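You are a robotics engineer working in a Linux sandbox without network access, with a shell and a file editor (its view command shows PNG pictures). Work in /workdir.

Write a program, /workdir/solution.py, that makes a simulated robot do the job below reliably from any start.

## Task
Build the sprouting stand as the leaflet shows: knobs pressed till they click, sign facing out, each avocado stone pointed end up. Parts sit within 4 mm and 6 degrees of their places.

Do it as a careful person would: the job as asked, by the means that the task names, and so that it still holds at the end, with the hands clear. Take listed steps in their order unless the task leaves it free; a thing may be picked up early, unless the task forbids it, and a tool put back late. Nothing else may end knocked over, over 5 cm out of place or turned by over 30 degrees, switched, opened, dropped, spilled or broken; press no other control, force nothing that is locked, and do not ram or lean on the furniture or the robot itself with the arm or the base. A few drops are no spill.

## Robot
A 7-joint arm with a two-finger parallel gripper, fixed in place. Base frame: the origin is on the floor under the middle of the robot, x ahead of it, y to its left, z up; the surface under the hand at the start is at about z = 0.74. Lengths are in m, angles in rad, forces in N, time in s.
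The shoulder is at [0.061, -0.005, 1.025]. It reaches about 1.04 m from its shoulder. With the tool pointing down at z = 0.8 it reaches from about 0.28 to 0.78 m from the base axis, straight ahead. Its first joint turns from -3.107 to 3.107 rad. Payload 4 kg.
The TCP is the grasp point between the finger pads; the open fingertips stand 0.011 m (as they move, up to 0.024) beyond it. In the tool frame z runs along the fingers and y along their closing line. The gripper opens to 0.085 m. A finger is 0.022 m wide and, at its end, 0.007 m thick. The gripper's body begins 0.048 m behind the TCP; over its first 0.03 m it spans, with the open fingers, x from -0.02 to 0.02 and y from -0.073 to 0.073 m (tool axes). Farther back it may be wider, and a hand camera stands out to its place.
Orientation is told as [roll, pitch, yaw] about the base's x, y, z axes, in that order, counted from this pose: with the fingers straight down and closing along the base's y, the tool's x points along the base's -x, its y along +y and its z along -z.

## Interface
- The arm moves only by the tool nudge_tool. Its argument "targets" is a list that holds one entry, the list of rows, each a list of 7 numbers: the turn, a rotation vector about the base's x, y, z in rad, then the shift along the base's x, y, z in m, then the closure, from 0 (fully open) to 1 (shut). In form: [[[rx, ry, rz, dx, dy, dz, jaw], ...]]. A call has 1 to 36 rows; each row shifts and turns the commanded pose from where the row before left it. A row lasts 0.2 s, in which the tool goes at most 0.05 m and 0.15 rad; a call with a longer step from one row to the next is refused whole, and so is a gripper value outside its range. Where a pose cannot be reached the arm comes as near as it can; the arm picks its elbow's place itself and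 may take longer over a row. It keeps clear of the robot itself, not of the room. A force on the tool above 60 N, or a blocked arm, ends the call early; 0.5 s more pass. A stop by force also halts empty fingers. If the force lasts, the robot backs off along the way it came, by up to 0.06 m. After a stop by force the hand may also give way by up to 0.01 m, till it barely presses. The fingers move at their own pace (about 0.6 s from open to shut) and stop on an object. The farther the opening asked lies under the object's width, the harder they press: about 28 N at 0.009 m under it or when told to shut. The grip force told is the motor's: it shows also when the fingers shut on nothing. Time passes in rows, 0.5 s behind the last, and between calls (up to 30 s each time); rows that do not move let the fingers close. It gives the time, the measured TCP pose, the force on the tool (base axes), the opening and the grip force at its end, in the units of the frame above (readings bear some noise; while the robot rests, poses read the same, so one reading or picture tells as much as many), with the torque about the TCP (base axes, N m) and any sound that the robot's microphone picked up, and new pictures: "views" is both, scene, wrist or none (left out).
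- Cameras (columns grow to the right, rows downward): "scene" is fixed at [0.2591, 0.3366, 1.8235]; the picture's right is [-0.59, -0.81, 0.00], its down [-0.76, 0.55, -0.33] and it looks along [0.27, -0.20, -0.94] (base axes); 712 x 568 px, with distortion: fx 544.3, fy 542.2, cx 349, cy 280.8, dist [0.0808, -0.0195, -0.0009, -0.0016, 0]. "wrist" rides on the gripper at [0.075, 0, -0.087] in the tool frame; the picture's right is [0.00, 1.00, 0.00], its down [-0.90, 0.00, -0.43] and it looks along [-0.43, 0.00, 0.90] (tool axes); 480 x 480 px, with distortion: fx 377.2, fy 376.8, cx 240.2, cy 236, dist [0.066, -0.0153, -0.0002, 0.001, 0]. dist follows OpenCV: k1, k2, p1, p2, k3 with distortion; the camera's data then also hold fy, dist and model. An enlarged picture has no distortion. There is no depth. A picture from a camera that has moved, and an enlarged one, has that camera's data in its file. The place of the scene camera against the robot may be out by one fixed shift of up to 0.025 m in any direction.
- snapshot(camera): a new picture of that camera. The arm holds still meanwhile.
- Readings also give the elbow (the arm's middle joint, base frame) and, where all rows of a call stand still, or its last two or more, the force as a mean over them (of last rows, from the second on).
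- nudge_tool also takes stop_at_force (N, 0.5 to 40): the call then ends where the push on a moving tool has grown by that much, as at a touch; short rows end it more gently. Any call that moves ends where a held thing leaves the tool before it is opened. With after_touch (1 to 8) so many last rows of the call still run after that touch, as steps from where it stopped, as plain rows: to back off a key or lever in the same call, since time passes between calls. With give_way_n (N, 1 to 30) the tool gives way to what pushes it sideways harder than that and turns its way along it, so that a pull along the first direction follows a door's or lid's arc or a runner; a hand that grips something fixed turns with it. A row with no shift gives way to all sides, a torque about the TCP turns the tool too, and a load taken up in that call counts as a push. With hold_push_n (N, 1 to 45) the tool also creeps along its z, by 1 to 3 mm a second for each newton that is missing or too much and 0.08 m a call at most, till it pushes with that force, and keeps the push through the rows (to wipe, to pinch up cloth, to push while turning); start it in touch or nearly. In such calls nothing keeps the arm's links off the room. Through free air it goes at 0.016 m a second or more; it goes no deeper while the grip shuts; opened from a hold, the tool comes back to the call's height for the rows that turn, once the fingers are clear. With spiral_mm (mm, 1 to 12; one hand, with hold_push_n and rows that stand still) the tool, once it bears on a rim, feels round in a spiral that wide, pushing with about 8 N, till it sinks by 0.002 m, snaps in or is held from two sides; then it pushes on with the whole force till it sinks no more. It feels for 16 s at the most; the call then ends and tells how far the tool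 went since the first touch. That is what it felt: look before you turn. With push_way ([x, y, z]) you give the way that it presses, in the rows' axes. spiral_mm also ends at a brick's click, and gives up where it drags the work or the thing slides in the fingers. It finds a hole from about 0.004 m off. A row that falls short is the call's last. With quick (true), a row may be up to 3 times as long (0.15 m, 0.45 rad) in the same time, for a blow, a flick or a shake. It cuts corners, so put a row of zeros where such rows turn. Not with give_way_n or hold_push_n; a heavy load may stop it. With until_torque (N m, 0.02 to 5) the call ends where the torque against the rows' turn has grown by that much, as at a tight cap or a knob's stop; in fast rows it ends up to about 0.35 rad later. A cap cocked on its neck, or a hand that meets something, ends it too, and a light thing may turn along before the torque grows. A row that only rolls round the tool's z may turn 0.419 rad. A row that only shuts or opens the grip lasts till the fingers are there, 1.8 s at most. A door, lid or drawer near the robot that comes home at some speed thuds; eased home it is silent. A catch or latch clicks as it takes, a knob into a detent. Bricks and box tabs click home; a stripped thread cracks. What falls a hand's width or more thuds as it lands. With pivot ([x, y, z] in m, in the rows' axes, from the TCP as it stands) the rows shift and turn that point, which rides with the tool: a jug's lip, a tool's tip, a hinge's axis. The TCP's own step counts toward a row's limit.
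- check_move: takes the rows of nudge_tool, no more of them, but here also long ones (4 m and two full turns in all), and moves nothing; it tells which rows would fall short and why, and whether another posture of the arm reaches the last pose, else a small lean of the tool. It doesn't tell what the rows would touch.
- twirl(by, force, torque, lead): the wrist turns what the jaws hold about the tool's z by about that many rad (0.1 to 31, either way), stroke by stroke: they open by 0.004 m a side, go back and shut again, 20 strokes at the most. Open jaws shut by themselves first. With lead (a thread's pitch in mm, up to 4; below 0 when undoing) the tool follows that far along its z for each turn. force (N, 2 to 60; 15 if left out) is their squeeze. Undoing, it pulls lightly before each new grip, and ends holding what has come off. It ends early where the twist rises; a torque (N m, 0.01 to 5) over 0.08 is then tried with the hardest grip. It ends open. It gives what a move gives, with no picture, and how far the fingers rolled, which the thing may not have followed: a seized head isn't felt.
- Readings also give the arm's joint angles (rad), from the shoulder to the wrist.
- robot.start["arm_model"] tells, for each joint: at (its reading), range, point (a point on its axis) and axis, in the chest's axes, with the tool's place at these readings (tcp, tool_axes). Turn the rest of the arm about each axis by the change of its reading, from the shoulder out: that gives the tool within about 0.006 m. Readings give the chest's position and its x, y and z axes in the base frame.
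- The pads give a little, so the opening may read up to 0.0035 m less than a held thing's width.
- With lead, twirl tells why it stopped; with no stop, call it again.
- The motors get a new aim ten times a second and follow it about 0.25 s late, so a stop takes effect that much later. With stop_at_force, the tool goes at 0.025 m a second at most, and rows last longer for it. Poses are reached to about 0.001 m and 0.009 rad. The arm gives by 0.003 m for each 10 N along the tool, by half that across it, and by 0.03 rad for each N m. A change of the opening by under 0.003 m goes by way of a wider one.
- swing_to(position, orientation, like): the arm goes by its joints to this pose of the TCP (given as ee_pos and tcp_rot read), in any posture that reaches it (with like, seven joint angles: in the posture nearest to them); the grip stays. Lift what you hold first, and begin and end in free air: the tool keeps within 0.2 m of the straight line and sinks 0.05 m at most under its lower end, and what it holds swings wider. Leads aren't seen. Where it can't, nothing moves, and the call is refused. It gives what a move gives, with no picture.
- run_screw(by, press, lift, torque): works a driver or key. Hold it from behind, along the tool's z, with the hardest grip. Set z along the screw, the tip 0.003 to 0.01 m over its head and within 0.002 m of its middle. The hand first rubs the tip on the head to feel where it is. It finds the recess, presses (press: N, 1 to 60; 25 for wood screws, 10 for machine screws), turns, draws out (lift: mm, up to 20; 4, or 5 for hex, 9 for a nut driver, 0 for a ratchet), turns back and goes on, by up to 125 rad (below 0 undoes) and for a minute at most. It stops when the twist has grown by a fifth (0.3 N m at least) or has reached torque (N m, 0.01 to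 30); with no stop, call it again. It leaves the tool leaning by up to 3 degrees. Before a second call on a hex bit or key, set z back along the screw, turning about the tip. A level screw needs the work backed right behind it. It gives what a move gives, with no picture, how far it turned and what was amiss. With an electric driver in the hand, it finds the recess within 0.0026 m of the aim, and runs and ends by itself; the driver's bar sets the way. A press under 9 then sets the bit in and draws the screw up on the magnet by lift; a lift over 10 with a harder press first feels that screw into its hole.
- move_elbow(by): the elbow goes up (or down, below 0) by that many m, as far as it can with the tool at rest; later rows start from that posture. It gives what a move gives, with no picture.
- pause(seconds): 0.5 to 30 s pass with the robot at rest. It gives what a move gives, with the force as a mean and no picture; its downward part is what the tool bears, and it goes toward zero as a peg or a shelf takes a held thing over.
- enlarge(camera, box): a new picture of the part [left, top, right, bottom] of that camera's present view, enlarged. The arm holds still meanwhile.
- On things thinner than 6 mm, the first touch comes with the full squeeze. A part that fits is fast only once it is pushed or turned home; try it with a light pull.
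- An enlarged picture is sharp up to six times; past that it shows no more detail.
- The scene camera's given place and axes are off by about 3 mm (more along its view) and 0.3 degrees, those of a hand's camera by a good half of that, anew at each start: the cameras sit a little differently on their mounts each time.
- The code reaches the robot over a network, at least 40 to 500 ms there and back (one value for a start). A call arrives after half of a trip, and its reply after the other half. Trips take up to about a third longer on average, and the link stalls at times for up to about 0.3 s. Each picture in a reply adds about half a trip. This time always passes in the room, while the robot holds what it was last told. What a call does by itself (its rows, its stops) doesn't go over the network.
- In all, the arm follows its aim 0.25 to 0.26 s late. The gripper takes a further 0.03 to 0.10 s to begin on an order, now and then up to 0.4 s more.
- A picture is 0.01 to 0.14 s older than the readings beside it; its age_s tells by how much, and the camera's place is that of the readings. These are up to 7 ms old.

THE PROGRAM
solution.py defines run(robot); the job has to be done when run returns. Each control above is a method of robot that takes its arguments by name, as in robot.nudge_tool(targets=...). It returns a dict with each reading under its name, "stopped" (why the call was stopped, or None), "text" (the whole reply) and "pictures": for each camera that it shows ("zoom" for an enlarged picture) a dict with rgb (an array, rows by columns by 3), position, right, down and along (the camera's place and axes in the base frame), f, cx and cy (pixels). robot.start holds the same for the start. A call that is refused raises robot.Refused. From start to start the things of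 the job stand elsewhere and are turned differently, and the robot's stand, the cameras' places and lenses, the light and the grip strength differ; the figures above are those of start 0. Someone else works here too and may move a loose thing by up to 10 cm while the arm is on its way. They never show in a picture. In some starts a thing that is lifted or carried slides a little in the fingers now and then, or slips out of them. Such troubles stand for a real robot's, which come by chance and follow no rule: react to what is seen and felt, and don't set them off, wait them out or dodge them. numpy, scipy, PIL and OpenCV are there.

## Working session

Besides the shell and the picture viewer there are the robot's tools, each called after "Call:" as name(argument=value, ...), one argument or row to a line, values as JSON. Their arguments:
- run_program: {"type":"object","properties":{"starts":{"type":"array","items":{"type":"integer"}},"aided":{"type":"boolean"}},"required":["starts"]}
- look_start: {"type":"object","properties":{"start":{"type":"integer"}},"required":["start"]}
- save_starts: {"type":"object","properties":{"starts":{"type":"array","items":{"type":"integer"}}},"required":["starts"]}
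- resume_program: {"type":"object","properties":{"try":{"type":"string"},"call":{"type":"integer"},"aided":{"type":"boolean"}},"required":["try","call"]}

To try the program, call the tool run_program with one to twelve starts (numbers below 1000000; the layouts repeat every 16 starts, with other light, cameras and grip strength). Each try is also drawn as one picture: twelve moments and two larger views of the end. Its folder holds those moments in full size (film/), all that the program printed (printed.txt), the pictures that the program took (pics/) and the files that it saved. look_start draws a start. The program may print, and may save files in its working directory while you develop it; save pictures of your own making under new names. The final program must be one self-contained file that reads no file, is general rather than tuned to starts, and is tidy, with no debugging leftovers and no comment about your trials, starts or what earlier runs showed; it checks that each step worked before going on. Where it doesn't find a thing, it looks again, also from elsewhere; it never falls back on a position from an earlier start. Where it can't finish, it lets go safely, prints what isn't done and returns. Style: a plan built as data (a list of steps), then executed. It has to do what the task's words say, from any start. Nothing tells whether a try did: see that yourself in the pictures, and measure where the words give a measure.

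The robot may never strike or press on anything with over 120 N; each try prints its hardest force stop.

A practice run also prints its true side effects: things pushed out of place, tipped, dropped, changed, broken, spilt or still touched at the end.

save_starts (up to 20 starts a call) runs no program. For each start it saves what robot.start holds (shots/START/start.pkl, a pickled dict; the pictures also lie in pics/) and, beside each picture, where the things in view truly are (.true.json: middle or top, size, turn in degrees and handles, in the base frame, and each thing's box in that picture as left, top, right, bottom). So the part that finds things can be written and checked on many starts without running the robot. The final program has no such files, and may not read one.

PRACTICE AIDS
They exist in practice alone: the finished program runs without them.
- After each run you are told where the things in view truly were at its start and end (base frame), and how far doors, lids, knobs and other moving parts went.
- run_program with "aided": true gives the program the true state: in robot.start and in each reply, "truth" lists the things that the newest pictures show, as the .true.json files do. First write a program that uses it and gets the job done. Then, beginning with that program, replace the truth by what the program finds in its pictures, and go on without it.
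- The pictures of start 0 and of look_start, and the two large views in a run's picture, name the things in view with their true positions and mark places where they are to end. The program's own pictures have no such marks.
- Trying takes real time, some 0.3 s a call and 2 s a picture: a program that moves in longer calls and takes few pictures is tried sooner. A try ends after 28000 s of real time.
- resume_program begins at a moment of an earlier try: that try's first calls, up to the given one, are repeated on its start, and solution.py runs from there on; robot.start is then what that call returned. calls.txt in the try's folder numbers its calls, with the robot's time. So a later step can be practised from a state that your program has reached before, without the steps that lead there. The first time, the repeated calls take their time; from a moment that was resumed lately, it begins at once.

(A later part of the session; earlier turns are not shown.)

```bash
cd /workdir && cat src/a_base.py src/b_arm.py src/c_shapes.py
```

```text
"""Builds the sprouting stand of the leaflet: end boards, sign, deck, knobs, beakers, collars, stones.

Poses are 4 x 4 matrices in the robot's base frame, lengths in m. A part's own frame has its origin in
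the middle of its underside and z pointing up as the part sits in the finished stand.
"""
from dataclasses import dataclass, field
from functools import cached_property, lru_cache, reduce
from itertools import product

import cv2
import numpy as np
from scipy import ndimage
from scipy.linalg import block_diag
from scipy.spatial.transform import Rotation

MM = 0.001
DEG = np.pi / 180
UP = np.array([0.0, 0.0, 1.0])
FINGERS_DOWN = np.diag([-1.0, 1.0, -1.0])


class Trouble(Exception):
    """A step did not go as it should."""


class Dropped(Trouble):
    """The held part has left the fingers."""


# ---------------------------------------------------------------- poses

def turn(vector):
    return cv2.Rodrigues(np.asarray(vector, float))[0]


def turn_of(matrix):
    return Rotation.from_matrix(matrix[:3, :3]).as_rotvec()


def about_z(angle):
    return turn([0, 0, angle])


def about_y(angle):
    return turn([0, angle, 0])


def pose(position=(0, 0, 0), rotation=None):
    result = np.eye(4)
    result[:3, 3] = position
    if rotation is not None:
        result[:3, :3] = rotation
    return result


def inverse(frame):
    return pose(-frame[:3, :3].T @ frame[:3, 3], frame[:3, :3].T)


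def apply(frame, points):
    return np.asarray(points) @ frame[:3, :3].T + frame[:3, 3]


def shifted(frame, shift):
    return pose(frame[:3, 3] + shift, frame[:3, :3])


def raised(frame, height):
    return shifted(frame, UP * height)


def unit(vectors):
    vectors = np.asarray(vectors, float)
    return vectors / np.maximum(np.linalg.norm(vectors, axis=-1, keepdims=True), 1e-12)


def length(vector):
    return float(np.linalg.norm(vector))


def wrap(angle):
    return (angle + np.pi) % (2 * np.pi) - np.pi


def heading(frame):
    return np.arctan2(frame[1, 0], frame[0, 0])


def angle_between(a, b):
    return float(np.arccos(np.clip(unit(a) @ unit(b), -1, 1)))


def aligning(a, b):
    """The smallest rotation that takes direction a to direction b."""
    axis = np.cross(a, b)
    if length(axis) < 1e-9:
        return np.eye(3) if np.dot(a, b) > 0 else turn(np.pi * unit(np.cross(a, [0.6, 0.8, 0.1])))
    return turn(unit(axis) * angle_between(a, b))


def tool_axes(yaw, lean=0.0):
    """Fingers down, leaning about their closing line (above 0: camera on the upper side)."""
    return about_z(yaw) @ about_y(lean) @ FINGERS_DOWN


# ---------------------------------------------------------------- arm

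FULL_OPENING = 0.0852
PAD_HALF_WIDTH = 0.011
OUT_OF_REACH = "out of reach"


def fingertip(opening):
    """How far the fingertips stand beyond the TCP at this opening."""
    return 0.011 + 0.93 * (np.sqrt(0.0572 ** 2 - (opening / 2 - 0.005) ** 2) - 0.0431)


class Arm:
    """Motion, readings and the elbow-up kinematics that the planning relies on."""

    def __init__(self, robot):
        self.robot = robot
        model = robot.start["arm_model"]
        joints = np.array(model["point"])
        self.shoulder = joints[1] + robot.start["chest position"]
        self.upper_arm = length(joints[3] - joints[1])
        self.forearm = length(joints[5] - joints[3])
        self.hand_length = length(np.array(model["tcp"]) - joints[5])
        self.jaw = 0.0
        self.holding = None
        self.clicks = 0
        self.read(robot.start)
        self.aim = self.tool.copy()

    def read(self, reply):
        self.reply = reply
        self.tool = pose(reply["ee_pos"], Rotation.from_euler("xyz", reply["tcp_rot"]).as_matrix() @ FINGERS_DOWN)
        self.opening = reply["grip_width"]
        self.clicks += any(sound in str(reply.get("heard")) for sound in ("snap", "click"))
        return reply

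    def wrist(self, tool):
        return tool[:3, 3] - self.hand_length * tool[:3, 2]

    def posture(self, tool):
        """Joint angles for this pose with the elbow straight up, or None out of reach."""
        reach = self.wrist(tool) - self.shoulder
        a, b, d = self.upper_arm, self.forearm, length(reach)
        bend = (d * d - a * a - b * b) / (2 * a * b)
        if abs(bend) >= 1:
            return None
        q1, q4 = np.arctan2(reach[1], reach[0]), np.arccos(bend)
        q2 = np.arccos(reach[2] / d) - np.arctan2(b * np.sin(q4), a + b * np.cos(q4))
        m = (about_z(q1) @ about_y(q2 + q4)).T @ tool[:3, :3] @ about_z(np.pi)
        return np.array([q1, q2, 0.0, q4, -np.arctan2(m[1, 2], m[0, 2]),
                         np.arccos(np.clip(m[2, 2], -1, 1)), -np.arctan2(m[2, 1], -m[2, 0])])

    def strain(self, tool):
        """0 for an easy pose, growing toward the joints' ends and the straight wrist, infinite beyond."""
        q = self.posture(tool)
        if q is None:
            return np.inf
        room = np.array([(q[3] - 0.25) / 0.3, (2.47 - q[3]) / 0.25, (q[5] - 0.2) / 0.4, (1.99 - q[5]) / 0.2,
                         (1.9 - abs(q[4])) / 0.8, (2.85 - abs(q[6])) / 0.8])
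        return np.inf if room.min() < 0 else float(np.sum(np.clip(1 - room, 0, 1) ** 2))

    def within_reach(self, tool):
        """This pose, drawn toward the robot if the arm is too short for it."""
        reach = self.wrist(tool) - self.shoulder
        most = np.sqrt(max((self.upper_arm + self.forearm - 0.005) ** 2 - reach[2] ** 2, 0))
        return shifted(tool, -unit(reach * [1, 1, 0]) * max(length(reach[:2]) - most, 0))

    def rows_through(self, poses, step):
        rows, last = [], self.aim
        for goal in poses:
            shift, spin = goal[:3, 3] - last[:3, 3], turn_of(goal[:3, :3] @ last[:3, :3].T)
            count = max(1, int(np.ceil(max(length(shift) / step, length(spin) / min(0.14, 4 * step)))))
            rows += [[*(spin / count).tolist(), *(shift / count).tolist(), self.jaw]] * count
            last = goal
        return rows

    def rest_rows(self, count):
        return [[0.0] * 6 + [self.jaw]] * count

    def send(self, rows, **options):
        """One call; returns why it ended early, or None."""
        reply = self.read(self.robot.nudge_tool(targets=[rows], **options))
        stopped = reply["stopped"] or (OUT_OF_REACH if OUT_OF_REACH in reply["text"] else None)
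        if stopped:
            self.aim = self.tool.copy()
        if self.holding and self.opening < self.holding:
            self.holding = None
            raise Dropped("the part left the fingers")
        return stopped

    def move(self, *poses, step=0.04, rest=0, **options):
        """Straight moves through the poses; returns why they ended early, or None."""
        rows = self.rows_through(poses, step) + self.rest_rows(rest)
        self.aim = poses[-1].copy()
        for first in range(0, len(rows), 36):
            stopped = self.send(rows[first:first + 36], **options)
            if stopped:
                return stopped
        return None

    def go(self, *poses, **options):
        stopped = self.move(*poses, **options)
        if stopped:
            raise Trouble(f"a move ended early ({stopped})")

    def glide(self, *poses, step=0.048):
        """Goes through free air, as nearly through the poses as the arm can, and keeps the elbow up."""
        for stretch in np.array_split(poses, 1 + len(poses) // 16):
            stopped = self.move(*stretch, step=step, rest=2)
            if stopped not in (None, OUT_OF_REACH):
                raise Trouble(f"a move ended early ({stopped})")
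            q = self.posture(self.tool)
            if q is not None:
                elbow = self.shoulder + about_z(q[0]) @ about_y(q[1]) @ UP * self.upper_arm
                if length(elbow - self.reply["elbow"]) > 0.1:
                    self.read(self.robot.move_elbow(by=0.3))

    def trim(self, goal, tolerance=0.5 * MM):
        """Works off the landing error that the readings show."""
        for _ in range(4):
            miss, twist = goal[:3, 3] - self.tool[:3, 3], turn_of(goal[:3, :3] @ self.tool[:3, :3].T)
            if length(miss * [1, 1, 0.5]) < tolerance and length(twist) < 0.007:
                break
            self.send([[*(twist * (length(twist) > 0.007)).tolist(), *(0.8 * miss).tolist(), self.jaw]]
                      + self.rest_rows(2))
        self.aim = goal.copy()

    def set_opening(self, opening, rest=1):
        self.jaw = float(np.clip(1 - opening / FULL_OPENING, 0, 1))
        return self.send(self.rest_rows(1 + rest))

    def swing(self, goal):
        angles = Rotation.from_matrix(goal[:3, :3] @ FINGERS_DOWN).as_euler("xyz")
        self.read(self.robot.swing_to(position=goal[:3, 3].tolist(), orientation=angles.tolist(),
                                      like=self.posture(goal).tolist()))
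        self.aim = self.tool.copy()

    def route(self, start, end):
        """The sweep from start to end, held more upright on the way if the wrist would else come near to straight."""
        def risky(tool):
            q = self.posture(tool)
            return q is not None and (q[5] < 0.5 or abs(q[4]) > 1.5)

        return min((self.sweep(start, end, upright) for upright in (0, 0.5, 1)), key=lambda path: sum(map(risky, path)))

    def sweep(self, start, end, upright=0.0):
        """Poses from start to end: the wrist goes round the shoulder, and the last joint stays in its range."""
        ends = [self.wrist(tool) - self.shoulder for tool in (start, end)]
        radii = [np.hypot(w[0], w[1]) for w in ends]
        bearings = [np.arctan2(w[1], w[0]) for w in ends]
        leans = [turn_of(aligning(-UP, tool[:3, 2])) for tool in (start, end)]
        yaws = [b + wrap(heading(turn(-lean) @ tool[:3, :3]) - b)
                for b, lean, tool in zip(bearings, leans, (start, end))]
        leans = [about_z(-yaw) @ lean for yaw, lean in zip(yaws, leans)]
        count = 1 + int(max(length(end[:3, 3] - start[:3, 3]) / 0.035, abs(yaws[1] - yaws[0]) / 0.12,
                            length(leans[1] - leans[0]) / 0.1))
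        poses = []
        for share in np.arange(1, count + 1) / count:
            def mix(pair):
                return pair[0] + share * (pair[1] - pair[0])
            lean = mix(leans) * (1 - upright * min(1, 4 * share, 4 - 4 * share))
            axes = about_z(mix(yaws)) @ turn(lean) @ np.diag([1.0, -1.0, -1.0])
            wrist = self.shoulder + [mix(radii) * np.cos(mix(bearings)), mix(radii) * np.sin(mix(bearings)), 0]
            position = wrist + self.hand_length * axes[:, 2]
            position[2] = mix([start[2, 3], end[2, 3]])
            poses.append(pose(position, axes))
        return poses



# ---------------------------------------------------------------- shapes

class Block:
    """A box, given in mm by its middle (x, y), its size (x, y) and the heights of its underside and top."""

    def __init__(self, at, size, heights):
        self.middle = np.array([*at, np.mean(heights)]) * MM
        self.half = np.array([*size, heights[1] - heights[0]]) * MM / 2

    def distance(self, points):
        return (np.abs(points - self.middle) - self.half).max(axis=-1)

    def corners(self):
        return self.middle + self.half * np.array(list(product((-1, 1), repeat=3)))

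    def edges(self, eye, spacing):
        points, tangents = [], []
        for axis, along in enumerate(np.eye(3)):
            count = int(round(2 * self.half[axis] / spacing))
            steps = np.outer((np.arange(count) + 0.5) / max(count, 1), along) * 2 * self.half[axis]
            for corner in self.corners():
                if corner[axis] < self.middle[axis]:
                    points.append(corner + steps)
                    tangents.append(np.tile(along, (count, 1)))
        return np.vstack(points), np.vstack(tangents)


class Lathe:
    """A convex turned body, given in mm by its (radius, height) outline from the bottom up."""

    def __init__(self, outline, at=(0, 0), creases=None):
        self.outline = np.array(outline, float) * MM
        self.at = np.array([*at, 0.0]) * MM
        self.creases = self.outline if creases is None else self.outline[list(creases)]
        sides = np.diff(self.outline, axis=0)
        self.normals = np.vstack([[0, -1], unit(sides[:, ::-1] * [1, -1]), [0, 1]])
        self.offsets = np.sum(self.normals * np.vstack([self.outline[:1], self.outline]), axis=1)
        self.arc = np.r_[0, np.cumsum(np.linalg.norm(sides, axis=1))]

    def distance(self, points):
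        radius, height = np.hypot(points[..., 0] - self.at[0], points[..., 1] - self.at[1]), points[..., 2]
        return reduce(np.maximum, (radius * r + height * z - offset for (r, z), offset in zip(self.normals, self.offsets)))

    def corners(self):
        return np.vstack([self.ring(r, z, np.arange(12) * np.pi / 6) for r, z in self.outline])

    def ring(self, radius, height, angles):
        return self.at + np.stack([radius * np.cos(angles), radius * np.sin(angles), height + 0 * angles], axis=-1)

    def edges(self, eye, spacing):
        """The creases, and the silhouette as it is seen from the eye."""
        points, tangents = [], []
        for radius, height in self.creases:
            angles = np.linspace(0, 2 * np.pi, max(6, int(2 * np.pi * radius / spacing)), endpoint=False)
            points.append(self.ring(radius, height, angles))
            tangents.append(np.stack([-np.sin(angles), np.cos(angles), 0 * angles], axis=-1))
        eye = eye - self.at
        arc = np.arange(0.05 * MM, self.arc[-1], 0.1 * MM)
        radius, height = (np.interp(arc, self.arc, values) for values in self.outline.T)
        slope = np.unwrap(np.arctan2(self.normals[1:-1, 1], self.normals[1:-1, 0]))
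        slope = np.interp(arc, (self.arc[1:] + self.arc[:-1]) / 2, slope)
        facing = (radius - np.tan(slope) * (eye[2] - height)) / max(np.hypot(eye[0], eye[1]), 1e-6)
        on = np.abs(facing) < 1
        for side in (-1, 1) if on.sum() > 2 else ():
            angles = np.arctan2(eye[1], eye[0]) + side * np.arccos(facing[on])
            curve = self.ring(radius[on], height[on], angles)
            normal = np.stack([np.cos(angles), np.sin(angles), np.tan(slope[on])], axis=-1)
            sight = unit(curve - self.at - eye)
            way = np.r_[0, np.cumsum(np.linalg.norm(np.cross(np.diff(curve, axis=0), sight[1:]), axis=1))]
            picks = np.unique(np.searchsorted(way, np.arange(min(spacing, way[-1]) / 2, way[-1], spacing)))
            points.append(curve[picks])
            tangents.append(unit(np.cross(normal[picks], sight[picks])))
        return np.vstack(points or [np.zeros((0, 3))]), np.vstack(tangents or [np.zeros((0, 3))])


class Shape:
    """Bodies less hollows."""

    def __init__(self, bodies, hollows=(), clear=False):
        self.bodies, self.hollows, self.clear = bodies, hollows, clear
        self.hull = np.vstack([body.corners() for body in bodies])
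        low, high = self.hull.min(axis=0), self.hull.max(axis=0)
        self.middle, self.size = (low + high) / 2, high - low
        self.radius = np.linalg.norm(self.hull - self.middle, axis=1).max()
        self.round = all(isinstance(body, Lathe) for body in bodies)
        step = min(np.prod(self.size) ** (1 / 3) / 14, 3 * MM)
        axes = [np.linspace(a + 0.2 * MM, b - 0.2 * MM, max(3, int((b - a) / step))) for a, b in zip(low, high)]
        grid = np.stack(np.meshgrid(*axes), axis=-1).reshape(-1, 3)
        depth = self.distance(grid)
        order = np.random.default_rng(0).permutation(len(grid))
        self.inside = grid[order][depth[order] < -min(2.5 * MM, self.size.min() / 5)][:60]
        self.skin = grid[order][(depth[order] < 0) & (depth[order] > -0.7 * step)][:900]

    def distance(self, points):
        result = reduce(np.minimum, (body.distance(points) for body in self.bodies))
        return reduce(np.maximum, (0.02 * MM - hollow.distance(points) for hollow in self.hollows), result)

    def hides(self, points, eye):
        """Which of the points have this shape on their line of sight (all in the shape's own frame)."""
        sight = unit(eye - points) + 1e-9
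        ends = (self.middle + np.array([[[-0.5]], [[0.5]]]) * self.size - points) / sight
        enter, leave = np.maximum(ends.min(axis=0).max(axis=1), 0), ends.max(axis=0).min(axis=1)
        hidden = (leave > enter) & (not self.clear)
        steps = enter[hidden, None] + (leave - enter)[hidden, None] * np.linspace(0.14, 0.98, 12) ** 2
        rays = points[hidden, None] + sight[hidden, None] * steps[..., None]
        hidden[hidden] = (self.distance(rays) < -0.04 * MM).any(axis=1)
        return hidden

    def edges(self, eye, spacing):
        """Points and tangents of the edges that the eye sees (all in the shape's own frame)."""
        pieces = [solid.edges(eye, spacing) for solid in (*self.bodies, *self.hollows)]
        points, tangents = (np.vstack(arrays) for arrays in zip(*pieces))
        seen = ~self.hides(points, eye) & (self.distance(points) < 0.1 * MM)
        return points[seen], tangents[seen]


SHAPES = {
    "base": Shape([Block((0, 0), (284, 112), (0, 30))],
                  [Block((x, 8), (14, 60), (12, 30)) for x in (-120, 120)] + [Block((0, -41.4), (85, 8), (12, 30))]),
    "board": Shape([Block((0, 0), (9.8, 55.8), (0, 70)), Lathe([(3.9, 70), (3.9, 87.3), (2.6, 90)], creases=[0, 2])]),
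    "sign": Shape([Block((0, 0), (80, 4), (0, 58))]),
    "deck": Shape([Block((0, 0), (272, 58), (0, 8))],
                  [Lathe([(4.8, 0), (4.8, 8)], (x, 0)) for x in (-120, 120)]
                  + [Lathe([(23.1, 0), (23.1, 8)], (x, 0)) for x in (-72, 0, 72)]),
    "knob": Shape([Lathe([(9.2, 0), (10.6, 7), (11, 15), (8, 21)], creases=[0, 3])]),
    "beaker": Shape([Lathe([(20.5, 0), (21.8, 3), (21.8, 92)], creases=[1, 2]),
                     Lathe([(19.55, 91.9), (19.55, 92)], creases=[1])], clear=True),
    "collar": Shape([Lathe([(18.8, 0), (18.8, 8.2)]), Lathe([(26.4, 8.2), (27, 20)])],
                    [Lathe([(12.45, 0), (12.45, 8)], creases=[0]), Lathe([(12.45, 8), (23.4, 20)])]),
    "stone": Shape([Lathe([(5, 0), (8.6, 1.2), (12.9, 4), (16.2, 8), (18.3, 13), (19, 18), (18.5, 23), (16.9, 28),
                           (14.5, 33), (11.1, 38), (7, 42), (3.3, 44.8), (0.8, 46)], creases=[])]),
    "rack": Shape([Block((0, 0), (143, 110), (0, 17))],
                  [Block((x, 0), (14, 60), (5, 17)) for x in (1.7, 51.7)] + [Block((-50.1, 0), (8, 85), (5, 17))]),
}


HAND_BLOCKS = [Block((0, 0), (40, 90), (-92, -48)), Block((0, 0), (76, 76), (-200, -92)),
               Block((0, 0), (90, 90), (-350, -200)), Block((80, 0), (34, 34), (-117, -80)),
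               Block((55, 0), (47, 90), (-170, -131)), Block((-46, 0), (22, 34), (-120, -75))]


def finger_blocks(opening):
    """The fingers as boxes in the tool frame, the two pads first."""
    half, tip = opening / 2 / MM, fingertip(opening) / MM
    sizes = [(half + 3.5, (22, 7), (tip - 38, tip)), (half + 10.3, (16, 6.5), (tip - 38, tip - 5)),
             (half + 12, (28, 24), (tip - 46, tip - 36)), (half + 16, (28, 32), (tip - 55, tip - 43))]
    for share in (0.17, 0.5, 0.83):
        height = tip - 48 - share * (27 + tip)
        sizes += [(half + 26 + share * (36 - half), (28, 16), (height - 8, height + 8)),
                  (half + 10 + share * (5 - half), (38, 14), (height - 11, height + 4))]
    return [Block((0, side * y), size, heights) for y, size, heights in sizes for side in (-1, 1)]
```

```bash
cd /workdir && cat src/d_view.py src/e_fit.py src/f_find.py
```

```text
# ---------------------------------------------------------------- pictures

FAINT = 0.006
TAN = ((0.07, 0.13, -1.2), (0.28, 0.50, 0.6))
COLOURS = {  # boxes of least and greatest log(red / green), log(green / blue) and log brightness, against the table's
    "table": [((-0.03, -0.03, -0.6), (0.03, 0.035, 0.3))],
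    "base": [((0.18, 0.15, -1.2), (0.38, 0.48, 0.35))],
    "board": [TAN, ((0.10, 0.25, -2.2), (0.36, 0.70, -0.4))],
    "rack": [TAN],
    "sign": [((-0.15, -0.15, -5.0), (0.25, 0.45, -0.85)), ((-0.04, -0.04, -1.0), (0.04, 0.05, -0.42))],
    "deck": [((-0.40, 0.15, -1.2), (-0.08, 0.70, 0.6))],
    "knob": [((0.38, -0.10, -2.0), (1.60, 0.26, 0.3))],
    "beaker": [((-0.04, -0.04, -0.5), (0.04, 0.045, 0.25))],
    "collar": [((0.02, 0.03, -0.35), (0.10, 0.18, 0.8)), ((-0.08, -0.16, 0.14), (0.10, 0.18, 0.8))],
    "stone": [((0.31, 0.26, -1.5), (0.60, 0.60, 0.0))],
}


class Camera:
    """The wrist camera: its place on the tool, and the colour of the table as a reference."""

    def __init__(self):
        self.mount = pose([0.075, 0, -0.0874], about_y(-np.arcsin(0.4313)) @ about_z(np.pi / 2))
        self.grey = None

    def balance(self, views):
        """Takes the commonest hue of these pictures for that of the table."""
        hues = np.vstack([view.logs[view.free][::7, :2] for view in views])
        self.grey = np.median(hues, axis=0)
        for spread in (0.1, 0.05, 0.03, 0.02):
            self.grey = np.median(hues[np.abs(hues - self.grey).max(axis=1) < spread], axis=0)


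class View:
    """One wrist picture, free of distortion, with the tool's pose and the pixels that the hand leaves free."""

    def __init__(self, camera, picture, tool, opening):
        self.camera, self.tool = camera, tool.copy()
        self.focal = np.array([picture["f"], picture.get("fy", picture["f"])])
        self.centre = np.array([picture["cx"], picture["cy"]])
        rows, columns = picture["rgb"].shape[:2]
        lens = np.array([[self.focal[0], 0, self.centre[0]], [0, self.focal[1], self.centre[1]], [0, 0, 1]])
        x, y = cv2.initUndistortRectifyMap(lens, np.array(picture.get("dist", np.zeros(5))), None, lens,
                                           (columns, rows), cv2.CV_32FC1)
        self.rgb = cv2.remap(picture["rgb"].astype(np.float32), x, y, cv2.INTER_CUBIC, borderMode=cv2.BORDER_REPLICATE)
        covered = ((x < 1) | (y < 1) | (x > columns - 2) | (y > rows - 2)).astype(np.uint8)
        covered[[0, -1]] = covered[:, [0, -1]] = 1
        for block in finger_blocks(opening):
            local = apply(inverse(camera.mount), block.corners())
            pixels = local[:, :2] / np.maximum(local[:, 2:], 0.01) * self.focal + self.centre
            cv2.fillConvexPoly(covered, cv2.convexHull(np.round(pixels).astype(np.int32)), 1)
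        self.free = ndimage.distance_transform_edt(covered == 0) > 0.01 * self.focal[0]
        self.masks = {}

    @property
    def eye(self):
        return self.tool @ self.camera.mount

    def project(self, points):
        eye = self.eye
        local = (eye[:3, :3].T @ (np.reshape(points, (-1, 3)) - eye[:3, 3]).T)
        pixels = local[:2] / np.maximum(local[2], 1e-3) * self.focal[:, None] + self.centre[:, None]
        return pixels.T.reshape(*np.shape(points)[:-1], 2)

    def cells(self, pixels):
        """Row and column of these pixels; those outside the picture fall on its rim, which is never free."""
        rows, columns = self.free.shape
        return (np.clip(pixels[..., 1] + 0.5, 0, rows - 1).astype(np.intp),
                np.clip(pixels[..., 0] + 0.5, 0, columns - 1).astype(np.intp))

    def shows(self, points):
        return self.free[self.cells(self.project(points))]

    def pixel_size(self, point):
        return length(point - self.eye[:3, 3]) / self.focal[0]

    def contrast(self, pixels, normals, offsets):
        """The relative change of colour per pixel across edges, at these offsets along their normals."""
        steps = np.r_[offsets[0] - 0.5 * np.arange(4, 0, -1), offsets, offsets[-1] + 0.5 * np.arange(1, 5)]
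        profile = 0
        for along in (-1.5, 0, 1.5):
            spots = (pixels + along * normals[:, ::-1] * [1, -1])[:, None] + steps[:, None] * normals[:, None]
            profile = profile + cv2.remap(self.rgb, spots.astype(np.float32), None, cv2.INTER_CUBIC,
                                          borderMode=cv2.BORDER_REPLICATE) / 3
        slope = 2 * ndimage.gaussian_filter1d(profile, 1.3, axis=1, order=1)[:, 4:-4]
        return np.linalg.norm(slope, axis=2) / (np.linalg.norm(profile, axis=2).mean(axis=1, keepdims=True) + 60)

    @cached_property
    def logs(self):
        red, green, blue = np.log(cv2.GaussianBlur(self.rgb, (0, 0), 1).clip(0) + 6).transpose(2, 0, 1)
        return np.stack([red - green, green - blue, green], axis=-1)

    @cached_property
    def colours(self):
        colours = self.logs - np.r_[self.camera.grey, 0].astype(np.float32)
        table = self.free & (np.abs(colours[..., :2]).max(axis=2) < 0.03)
        colours[..., 2] -= np.median(colours[..., 2][table if table.mean() > 0.03 else self.free])
        return colours

    def coloured(self, kind):
        """The pixels that have this kind's colour."""
        if kind not in self.masks:
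            self.masks[kind] = np.any([cv2.inRange(self.colours, *box) for box in COLOURS[kind]], axis=0) & self.free
        return self.masks[kind]

    def changed_since(self, earlier, table):
        """The pixels that are not as in an earlier picture from about the same pose."""
        corners = np.mgrid[-0.1:0.2:0.2, -0.1:0.2:0.2, 0:1].reshape(3, -1).T + [*self.eye[:2, 3], table]
        warp = cv2.getPerspectiveTransform(*(np.float32(view.project(corners)) for view in (earlier, self)))
        old = cv2.warpPerspective(earlier.logs, warp, self.free.shape[::-1], borderMode=cv2.BORDER_REPLICATE)
        new, near = self.logs - np.median((self.logs - old)[self.free], axis=0), np.ones((3, 3))
        changed = np.maximum(new - cv2.dilate(old, near), cv2.erode(old, near) - new).max(axis=2) > 0.03
        return ndimage.binary_dilation(ndimage.binary_opening(changed & self.free, near), near, 3) & self.free

    @cached_property
    def edge_maps(self):
        """For eight directions of the normal, how clearly an edge lies within two pixels, above the clutter."""
        smooth = cv2.GaussianBlur(self.rgb, (0, 0), 0.8)
        across, down = (cv2.Sobel(smooth, -1, *order) / 8 for order in ((1, 0), (0, 1)))
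        level = np.linalg.norm(cv2.GaussianBlur(self.rgb, (0, 0), 2), axis=2) + 60
        maps = []
        for angle in np.arange(8) * np.pi / 8:
            c, s = np.cos(angle), np.sin(angle)
            line = cv2.line(np.zeros((7, 7), np.float32), (round(3 - 3 * s), round(3 + 3 * c)),
                            (round(3 + 3 * s), round(3 - 3 * c)), 1)
            normal, tangent = (np.linalg.norm(cv2.filter2D(np.float32(a) * across + np.float32(b) * down, -1,
                                                           line / line.sum()), axis=2) for a, b in ((c, s), (-s, c)))
            contrast = np.maximum(normal - 1.5 * tangent, 0) / level
            near = cv2.dilate(contrast ** 2 / (contrast ** 2 + FAINT ** 2), np.ones((3, 3)))
            near = cv2.GaussianBlur(near, (0, 0), 1)
            maps.append((near - 0.8 * cv2.blur(near, (25, 25))) * self.free)
        return np.stack(maps).astype(np.float16)


# ---------------------------------------------------------------- fitting shapes to pictures

@dataclass(eq=False)
class Part:
    kind: str
    place: np.ndarray
    step: "Step" = None

    @property
    def shape(self):
        return SHAPES[self.kind]

    @property
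    def middle(self):
        return apply(self.place, self.shape.middle)

    @property
    def hull(self):
        return apply(self.place, self.shape.hull)

    @property
    def top(self):
        return self.hull[:, 2].max()

    @property
    def axis(self):
        return self.place[:3, 2]

    def distance(self, points):
        return self.shape.distance(apply(inverse(self.place), points))

    def moved(self, change):
        """This part shifted by change[:3] and turned about its middle by change[3:]."""
        rotation = turn(change[3:]) @ self.place[:3, :3]
        return Part(self.kind, pose(self.middle + change[:3] - rotation @ self.shape.middle, rotation))


def freedom(shifts, turns, axes=np.eye(3)):
    """The motions that a fit may make, one standard deviation each: mm along and degrees about these axes."""
    return block_diag(axes * np.multiply(shifts, MM), axes * np.multiply(turns, DEG))


ON_TABLE = freedom((6, 6, 0), (0, 0, 5))
UPRIGHT = freedom((6, 6, 3), (0, 0, 5))
LOOSE = freedom((6, 6, 6), (8, 8, 8))


def in_sight(points, eye, others):
    """Which of the points none of the parts hides from the eye."""
    seen = np.ones(len(points), bool)
    for other in others:
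        if seen.any():
            into = inverse(other.place)
            seen[seen] = ~other.shape.hides(apply(into, points[seen]), apply(into, eye[:3, 3]))
    return seen


def unhidden(points, view, others):
    """Which of the points the view shows, past the hand and past the other parts."""
    seen = view.shows(points)
    seen[seen] = in_sight(points[seen], view.eye, others)
    return seen


def outline(part, view, others=(), spacing=4):
    """The part's edges that the view shows: points in the room, and the edges' normals in the picture."""
    spacing = min(spacing * view.pixel_size(part.middle), max(part.shape.radius / 5, 2 * MM))
    points, tangents = part.shape.edges(apply(inverse(part.place), view.eye[:3, 3]), spacing)
    points, tangents = apply(part.place, points), tangents @ part.place[:3, :3].T
    way = (view.project(points + spacing * tangents) - view.project(points))
    seen = np.linalg.norm(way, axis=1) > 0.3 * spacing / view.pixel_size(part.middle)
    seen[seen] = unhidden(points[seen], view, others)
    return points[seen], unit(way[seen])[:, ::-1] * [1, -1]


def outlines(group, view, others):
    """The outline of a group of parts."""
    return map(np.concatenate, zip(*(outline(part, view, [p for p in (*group, *others) if p is not part]) for part in group)))


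def edges_across(view, points, normals, reach):
    """All edges within reach along each point's normal: offsets in pixels, contrasts, and strengths (0 to 1)."""
    offsets = np.arange(-np.ceil(2 * reach), np.ceil(2 * reach) + 1) / 2
    contrast = view.contrast(view.project(points), normals, offsets)
    before, here, after = contrast[:, :-2], contrast[:, 1:-1], contrast[:, 2:]
    between = np.clip(0.25 * (before - after) / np.minimum(before - 2 * here + after, -1e-9), -0.25, 0.25)
    return offsets[1:-1] + between, here, (here > before) * (here >= after) * here ** 2 / (here ** 2 + FAINT ** 2)


def nearest_edges(view, points, normals, reach):
    """For each point, the offset and the strength of the likeliest edge."""
    offsets, contrasts, strengths = edges_across(view, points, normals, reach)
    best = np.arange(len(points)), (strengths * contrasts ** 0.25 * np.exp(-(offsets / reach) ** 2)).argmax(axis=1)
    return offsets[best], strengths[best]


def edge_terms(group, view, others, reach):
    """Misses in pixels, their weights, and how they change with the group's pose and with the camera's."""
    points, normals = outlines(group, view, others)
    if len(points) < 3:
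        return np.zeros(0), np.zeros(0), np.zeros((0, 12))
    misses, weights = nearest_edges(view, points, normals, reach)
    eye = view.eye
    local = (points - eye[:3, 3]) @ eye[:3, :3]
    slope = normals * view.focal / local[:, 2:]
    slope = np.c_[slope, -np.sum(slope * local[:, :2], axis=1) / local[:, 2]]
    pull = slope @ eye[:3, :3].T
    return misses, weights, np.c_[pull, np.cross(points - group[0].middle, pull), -slope, -np.cross(local, slope)]


def settle(misses, weights, slopes, so_far, scale):
    """The robust least-squares step, for unknowns that each have a prior of one standard deviation."""
    step = np.zeros(len(so_far))
    for spread in scale * np.array([4, 2, 1.4, 1, 1]):
        weighted = slopes.T * weights / (1 + ((misses - slopes @ step) / spread) ** 2) ** 2
        step = np.linalg.solve(weighted @ slopes + np.eye(len(step)), weighted @ misses - so_far)
    return step


def carried(riders, before, after):
    """The parts that ride on one that goes from before to after."""
    return [Part(rider.kind, after.place @ inverse(before.place) @ rider.place) for rider in riders]


def fit(part, views, motions, others=(), reaches=(5, 3, 2, 1.5), riders=()):
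    """The part moved so that its edges, and those of the parts that ride on it, lie on those of the pictures."""
    so_far, fitted = np.zeros(motions.shape[1]), part
    for reach in reaches if views else ():
        group = [fitted, *carried(riders, part, fitted)]
        misses, weights, slopes = map(np.concatenate, zip(*(edge_terms(group, v, others, reach) for v in views)))
        so_far += settle(misses, weights, slopes[:, :6] @ motions, so_far, 0.25 + 0.3 * reach)
        fitted = part.moved(motions @ so_far)
    return fitted


def support(part, views, others=(), unseen=0.0, riders=()):
    """The share of the part's edges that the pictures show, less chance hits; unseen if they hardly show its place."""
    total, count = 0.0, 0
    for view in views:
        points, normals = outlines([part, *riders], view, others)
        if len(points):
            offsets, _, strengths = edges_across(view, points, normals, 7)
            hits = [(strengths * np.exp(-((offsets - shift) / 1.2) ** 2)).max(axis=1).sum() for shift in (0, -4.5, 4.5)]
            total, count = total + hits[0] - 0.4 * (hits[1] + hits[2]), count + len(points)
    return total / (count + 4) if count >= 15 else unseen


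def calibrate(camera, base, views):
    """Fits the camera's place on the tool and the base together, allowing for noisy readings; returns the base."""
    views = [view for view in views if len(outline(base, view)[0]) > 100]
    shared = block_diag(freedom((6, 6, 1), (0, 0, 3)), freedom((2, 2, 2), (0.25, 0.25, 0.25)))
    noise = freedom((0.15, 0.15, 0.15), (0.04, 0.04, 0.04))
    so_far, fitted, mount = np.zeros(12 + 6 * len(views)), base, camera.mount
    for reach in (10, 8, 6, 4, 3, 2, 2, 2):
        misses, weights, slopes = zip(*(edge_terms([fitted], view, (), reach) for view in views))
        own = block_diag(*(slope[:, 6:] @ noise for slope in slopes))
        so_far += settle(np.concatenate(misses) - own @ so_far[12:], np.concatenate(weights),
                         np.c_[np.vstack(slopes) @ shared, own], so_far, 0.25 + 0.3 * reach)
        change = shared @ so_far[:12]
        fitted, camera.mount = base.moved(change[:6]), mount @ pose(change[6:9], turn(change[9:]))
    return fitted


# ---------------------------------------------------------------- finding parts

WORK_AREA = np.array([[0.15, -0.42], [1.02, 0.82]])
FIXTURE_HEIGHT = 14 * MM
LANDINGS = np.array([0, 14, 30, 90, 122]) * MM  # the tops of table, fixtures, base, deck and seated beakers
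LYING = {"board": [about_y(np.pi / 2)], "sign": [turn([np.pi / 2, 0, 0])], "knob": [about_y(87 * DEG)],
         "beaker": [about_y(np.pi / 2)], "collar": [about_y(62 * DEG), about_y(np.pi / 2)],
         "stone": [about_y(np.pi / 2)]}


def yawed(shape, rotations):
    """These rotations at all headings, in steps that suit the shape's size."""
    count = int(np.clip(shape.radius / (1.1 * MM), 12, 90))
    return [about_z(yaw) @ rotation for rotation in rotations
            for yaw in np.arange(1 if shape.round and abs(rotation[2, 2]) > 0.999 else count) * 2 * np.pi / count]


def attitudes(kind, tier):
    """Rotations and heights over the table to try: as laid out (tier 0), fallen flat (1), fallen anyhow (2)."""
    shape = SHAPES[kind]
    if tier == 0:
        levels = {"board": [5], "sign": [5], "deck": [2, 13], "stone": [0, 4]}.get(kind, [0])
        rotations = yawed(shape, [np.eye(3)])
        return rotations[:len(rotations) if kind in ("base", "rack") else (len(rotations) + 1) // 2], np.array(levels) * MM
    flat = [np.eye(3)] + LYING.get(kind, []) + [about_y(np.pi)] * shape.round
    if tier == 1:
        return yawed(shape, flat), LANDINGS
    if shape.round:
        return yawed(shape, [about_y(angle * DEG) for angle in range(0, 181, 18)]), LANDINGS
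    tilts = [turn(np.eye(3)[axis] * angle * DEG) for axis in (0, 1) for angle in (-72, -54, -36, -18, 18, 36, 54, 72)]
    tilts = tilts[1:7] + [about_y(angle * DEG) for angle in (-18, -9, 9, 18)] if kind == "deck" else tilts
    return yawed(shape, [tilt @ flat[-1] for tilt in tilts]), LANDINGS[:3]


def mask_share(masks, points, views):
    """For sets of points (last axis but one), the share of their sightings that lie in the views' masks."""
    hits = sightings = 0
    for mask, view in zip(masks, views):
        cells = view.cells(view.project(points))
        hits, sightings = hits + mask[cells].sum(axis=-1), sightings + view.free[cells].sum(axis=-1)
    return hits / np.maximum(sightings, 0.6 * points.shape[-2])


def colour_share(kind, points, views):
    return mask_share([view.coloured(kind) for view in views], points, views)


def edge_share(part, shifts, views):
    """How well the edges of the part, shifted by each of these, meet edges in the pictures."""
    total, weight = np.zeros(len(shifts)), np.zeros(len(shifts))
    for view in views:
        spacing = max(part.shape.radius / 6, 3 * MM)
        points, tangents = part.shape.edges(apply(inverse(part.place), view.eye[:3, 3]), spacing)
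        points, tangents = apply(part.place, points), tangents @ part.place[:3, :3].T
        way = view.project(points + MM * tangents) - view.project(points)
        sizes = np.minimum(np.linalg.norm(way, axis=1) * view.pixel_size(part.middle) / MM, 1)
        bins = np.round(np.arctan2(way[:, 0], -way[:, 1]) * 8 / np.pi).astype(int) % 8
        rows, columns = view.cells(view.project(points + shifts[:, None]))
        total += view.edge_maps[bins, rows, columns] @ sizes / (sizes.sum() + 1e-6)
        weight += view.free[rows, columns] @ sizes / (sizes.sum() + 1e-6)
    return total / (weight + 0.5)


def table_area(views, table):
    """The work area, cut down to the table between its front edge and the wall."""
    grid = np.mgrid[0.1:WORK_AREA[1, 0] + 0.05:0.005, -0.3:0.6:0.01, table:table + 1].reshape(3, -1, 90).transpose(1, 2, 0)
    on_table = grid[colour_share("table", grid, views) > 0.2, 0, 0]
    return np.array([[on_table.min() + 0.01, WORK_AREA[0, 1]], [on_table.max() - 0.025, WORK_AREA[1, 1]]])


def best_shifts(part, shifts, views):
    """The part at those of the shifts that suit the pictures best, as (score, part)."""
    found = []
    for count, least in ((5, 0.25), (20, 0.45)):
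        scores = colour_share(part.kind, apply(part.place, part.shape.inside[:count]) + shifts[:, None], views)
        shifts, scores = shifts[scores > least], scores[scores > least] * (0.1 if part.shape.clear else 0.5)
    if len(shifts):
        middle = shifts.mean(axis=0)
        scores = scores + edge_share(Part(part.kind, shifted(part.place, middle)), shifts - middle, views)
        for _ in range(3):
            best = scores.argmax()
            found.append((scores[best], Part(part.kind, shifted(part.place, shifts[best]))))
            scores[np.linalg.norm((shifts - shifts[best]) * [1, 1, 1.6], axis=1) < 0.02] = -1
    return found


def guesses(kind, views, world, tier, where):
    """The best coarse matches over these cells of the world, as (score, part), the best first."""
    shape, found, cells = SHAPES[kind], [], world.grid[where]
    rotations, levels = attitudes(kind, tier)
    step = 4 * MM if shape.radius < 0.08 else 7 * MM
    around = np.mgrid[-1:2, -1:2, 0:1].reshape(3, -1).T * min(shape.size[:2].max() / 2.5, 0.026)
    tile = np.mgrid[-0.07:0.0699:step, -0.07:0.0699:step, 0:1].reshape(3, -1).T
    footing = world.footing(shape.radius)
    for corner in product(*(np.arange(ends.min(), ends.max(), 0.14) for ends in cells.T if len(ends))):
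        centre = np.array([*np.add(corner, 0.07), world.table])
        seeing = [view for view in views if view.shows(centre + tile[::37]).mean() > 0.15]
        seeing = sorted(seeing, key=lambda view: -view.shows(centre + tile[::37]).mean())[:4]
        spots = np.vstack([tile[(where & (footing > level))[world.cells(centre + tile)]] + UP * level for level in levels])
        if seeing:
            spots = spots[np.any([colour_share(kind, centre + spots[:, None] + around + UP * height, seeing) > 0.06
                                  for height in (0.005, shape.middle[2])], axis=0)]
        for rotation in rotations if seeing and len(spots) else ():
            place = pose(centre - rotation @ shape.middle, rotation)
            found += best_shifts(Part(kind, raised(place, world.table - apply(place, shape.hull)[:, 2].min())), spots, seeing)
    return sorted(found, key=lambda guess: -guess[0])


def overlap(part, other, share=0.08):
    """Whether more than this share of the part would be inside the other."""
    if length(part.middle - other.middle) > part.shape.radius + other.shape.radius:
        return False
    if part.kind == other.kind and length(part.middle - other.middle) < 0.8 * part.shape.size.min():
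        return True
    if other.shape.clear and abs((part.middle - other.middle) @ other.axis) > 0.4 * other.shape.size[2]:
        return False
    return (other.distance(apply(part.place, part.shape.inside)) < -2.5 * MM).mean() > share


def colour_match(part, views, others):
    """The share of what the pictures show of the part that has its colour; a half if they show none of it."""
    points = apply(part.place, part.shape.inside)
    hits = [view.coloured(part.kind)[view.cells(view.project(points))][unhidden(points, view, others)] for view in views]
    return np.concatenate([*hits, [0.5] * 10]).mean()


def belief(part, views, others):
    """How well the pictures bear out the part, by edges and colour."""
    return support(part, views, others) * min(1.0, colour_match(part, views, others) / 0.5)


def search(kind, views, world, others, tier, where):
    """Fitted candidates that leave the known parts their room, as (belief, part), the best first."""
    tried, results = [], []
    for score, guess in guesses(kind, views, world, tier, where):
        near = [other for other in tried if length(other.middle - guess.middle) < 0.015]
        if (len(near) >= (2, 8, 12)[tier] or any(overlap(guess, other, 0.35) for other in others)
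                or any(length(turn_of(other.place[:3, :3].T @ guess.place[:3, :3])) < 0.3 for other in near)):
            continue
        if len(tried) >= (12, 30, 40)[tier] or score < 0.12:
            break
        tried.append(guess)
        seeing = [view for view in views if view.shows(apply(guess.place, guess.shape.inside)).mean() > 0.3]
        motions = LOOSE if tier or kind == "deck" else UPRIGHT if kind == "stone" else ON_TABLE
        part = fit(guess, seeing, motions, others, (7, 5, 3, 2, 1.5))
        if world.area[0, 0] + 0.01 < part.middle[0] < world.area[1, 0]:
            results.append((belief(part, seeing, others), part))
    kept = []
    for share, part in sorted(results, key=lambda result: -result[0]):
        if not any(overlap(part, other) for other in [*others, *(other for _, other in kept)]):
            kept.append((share, part))
    return kept
```

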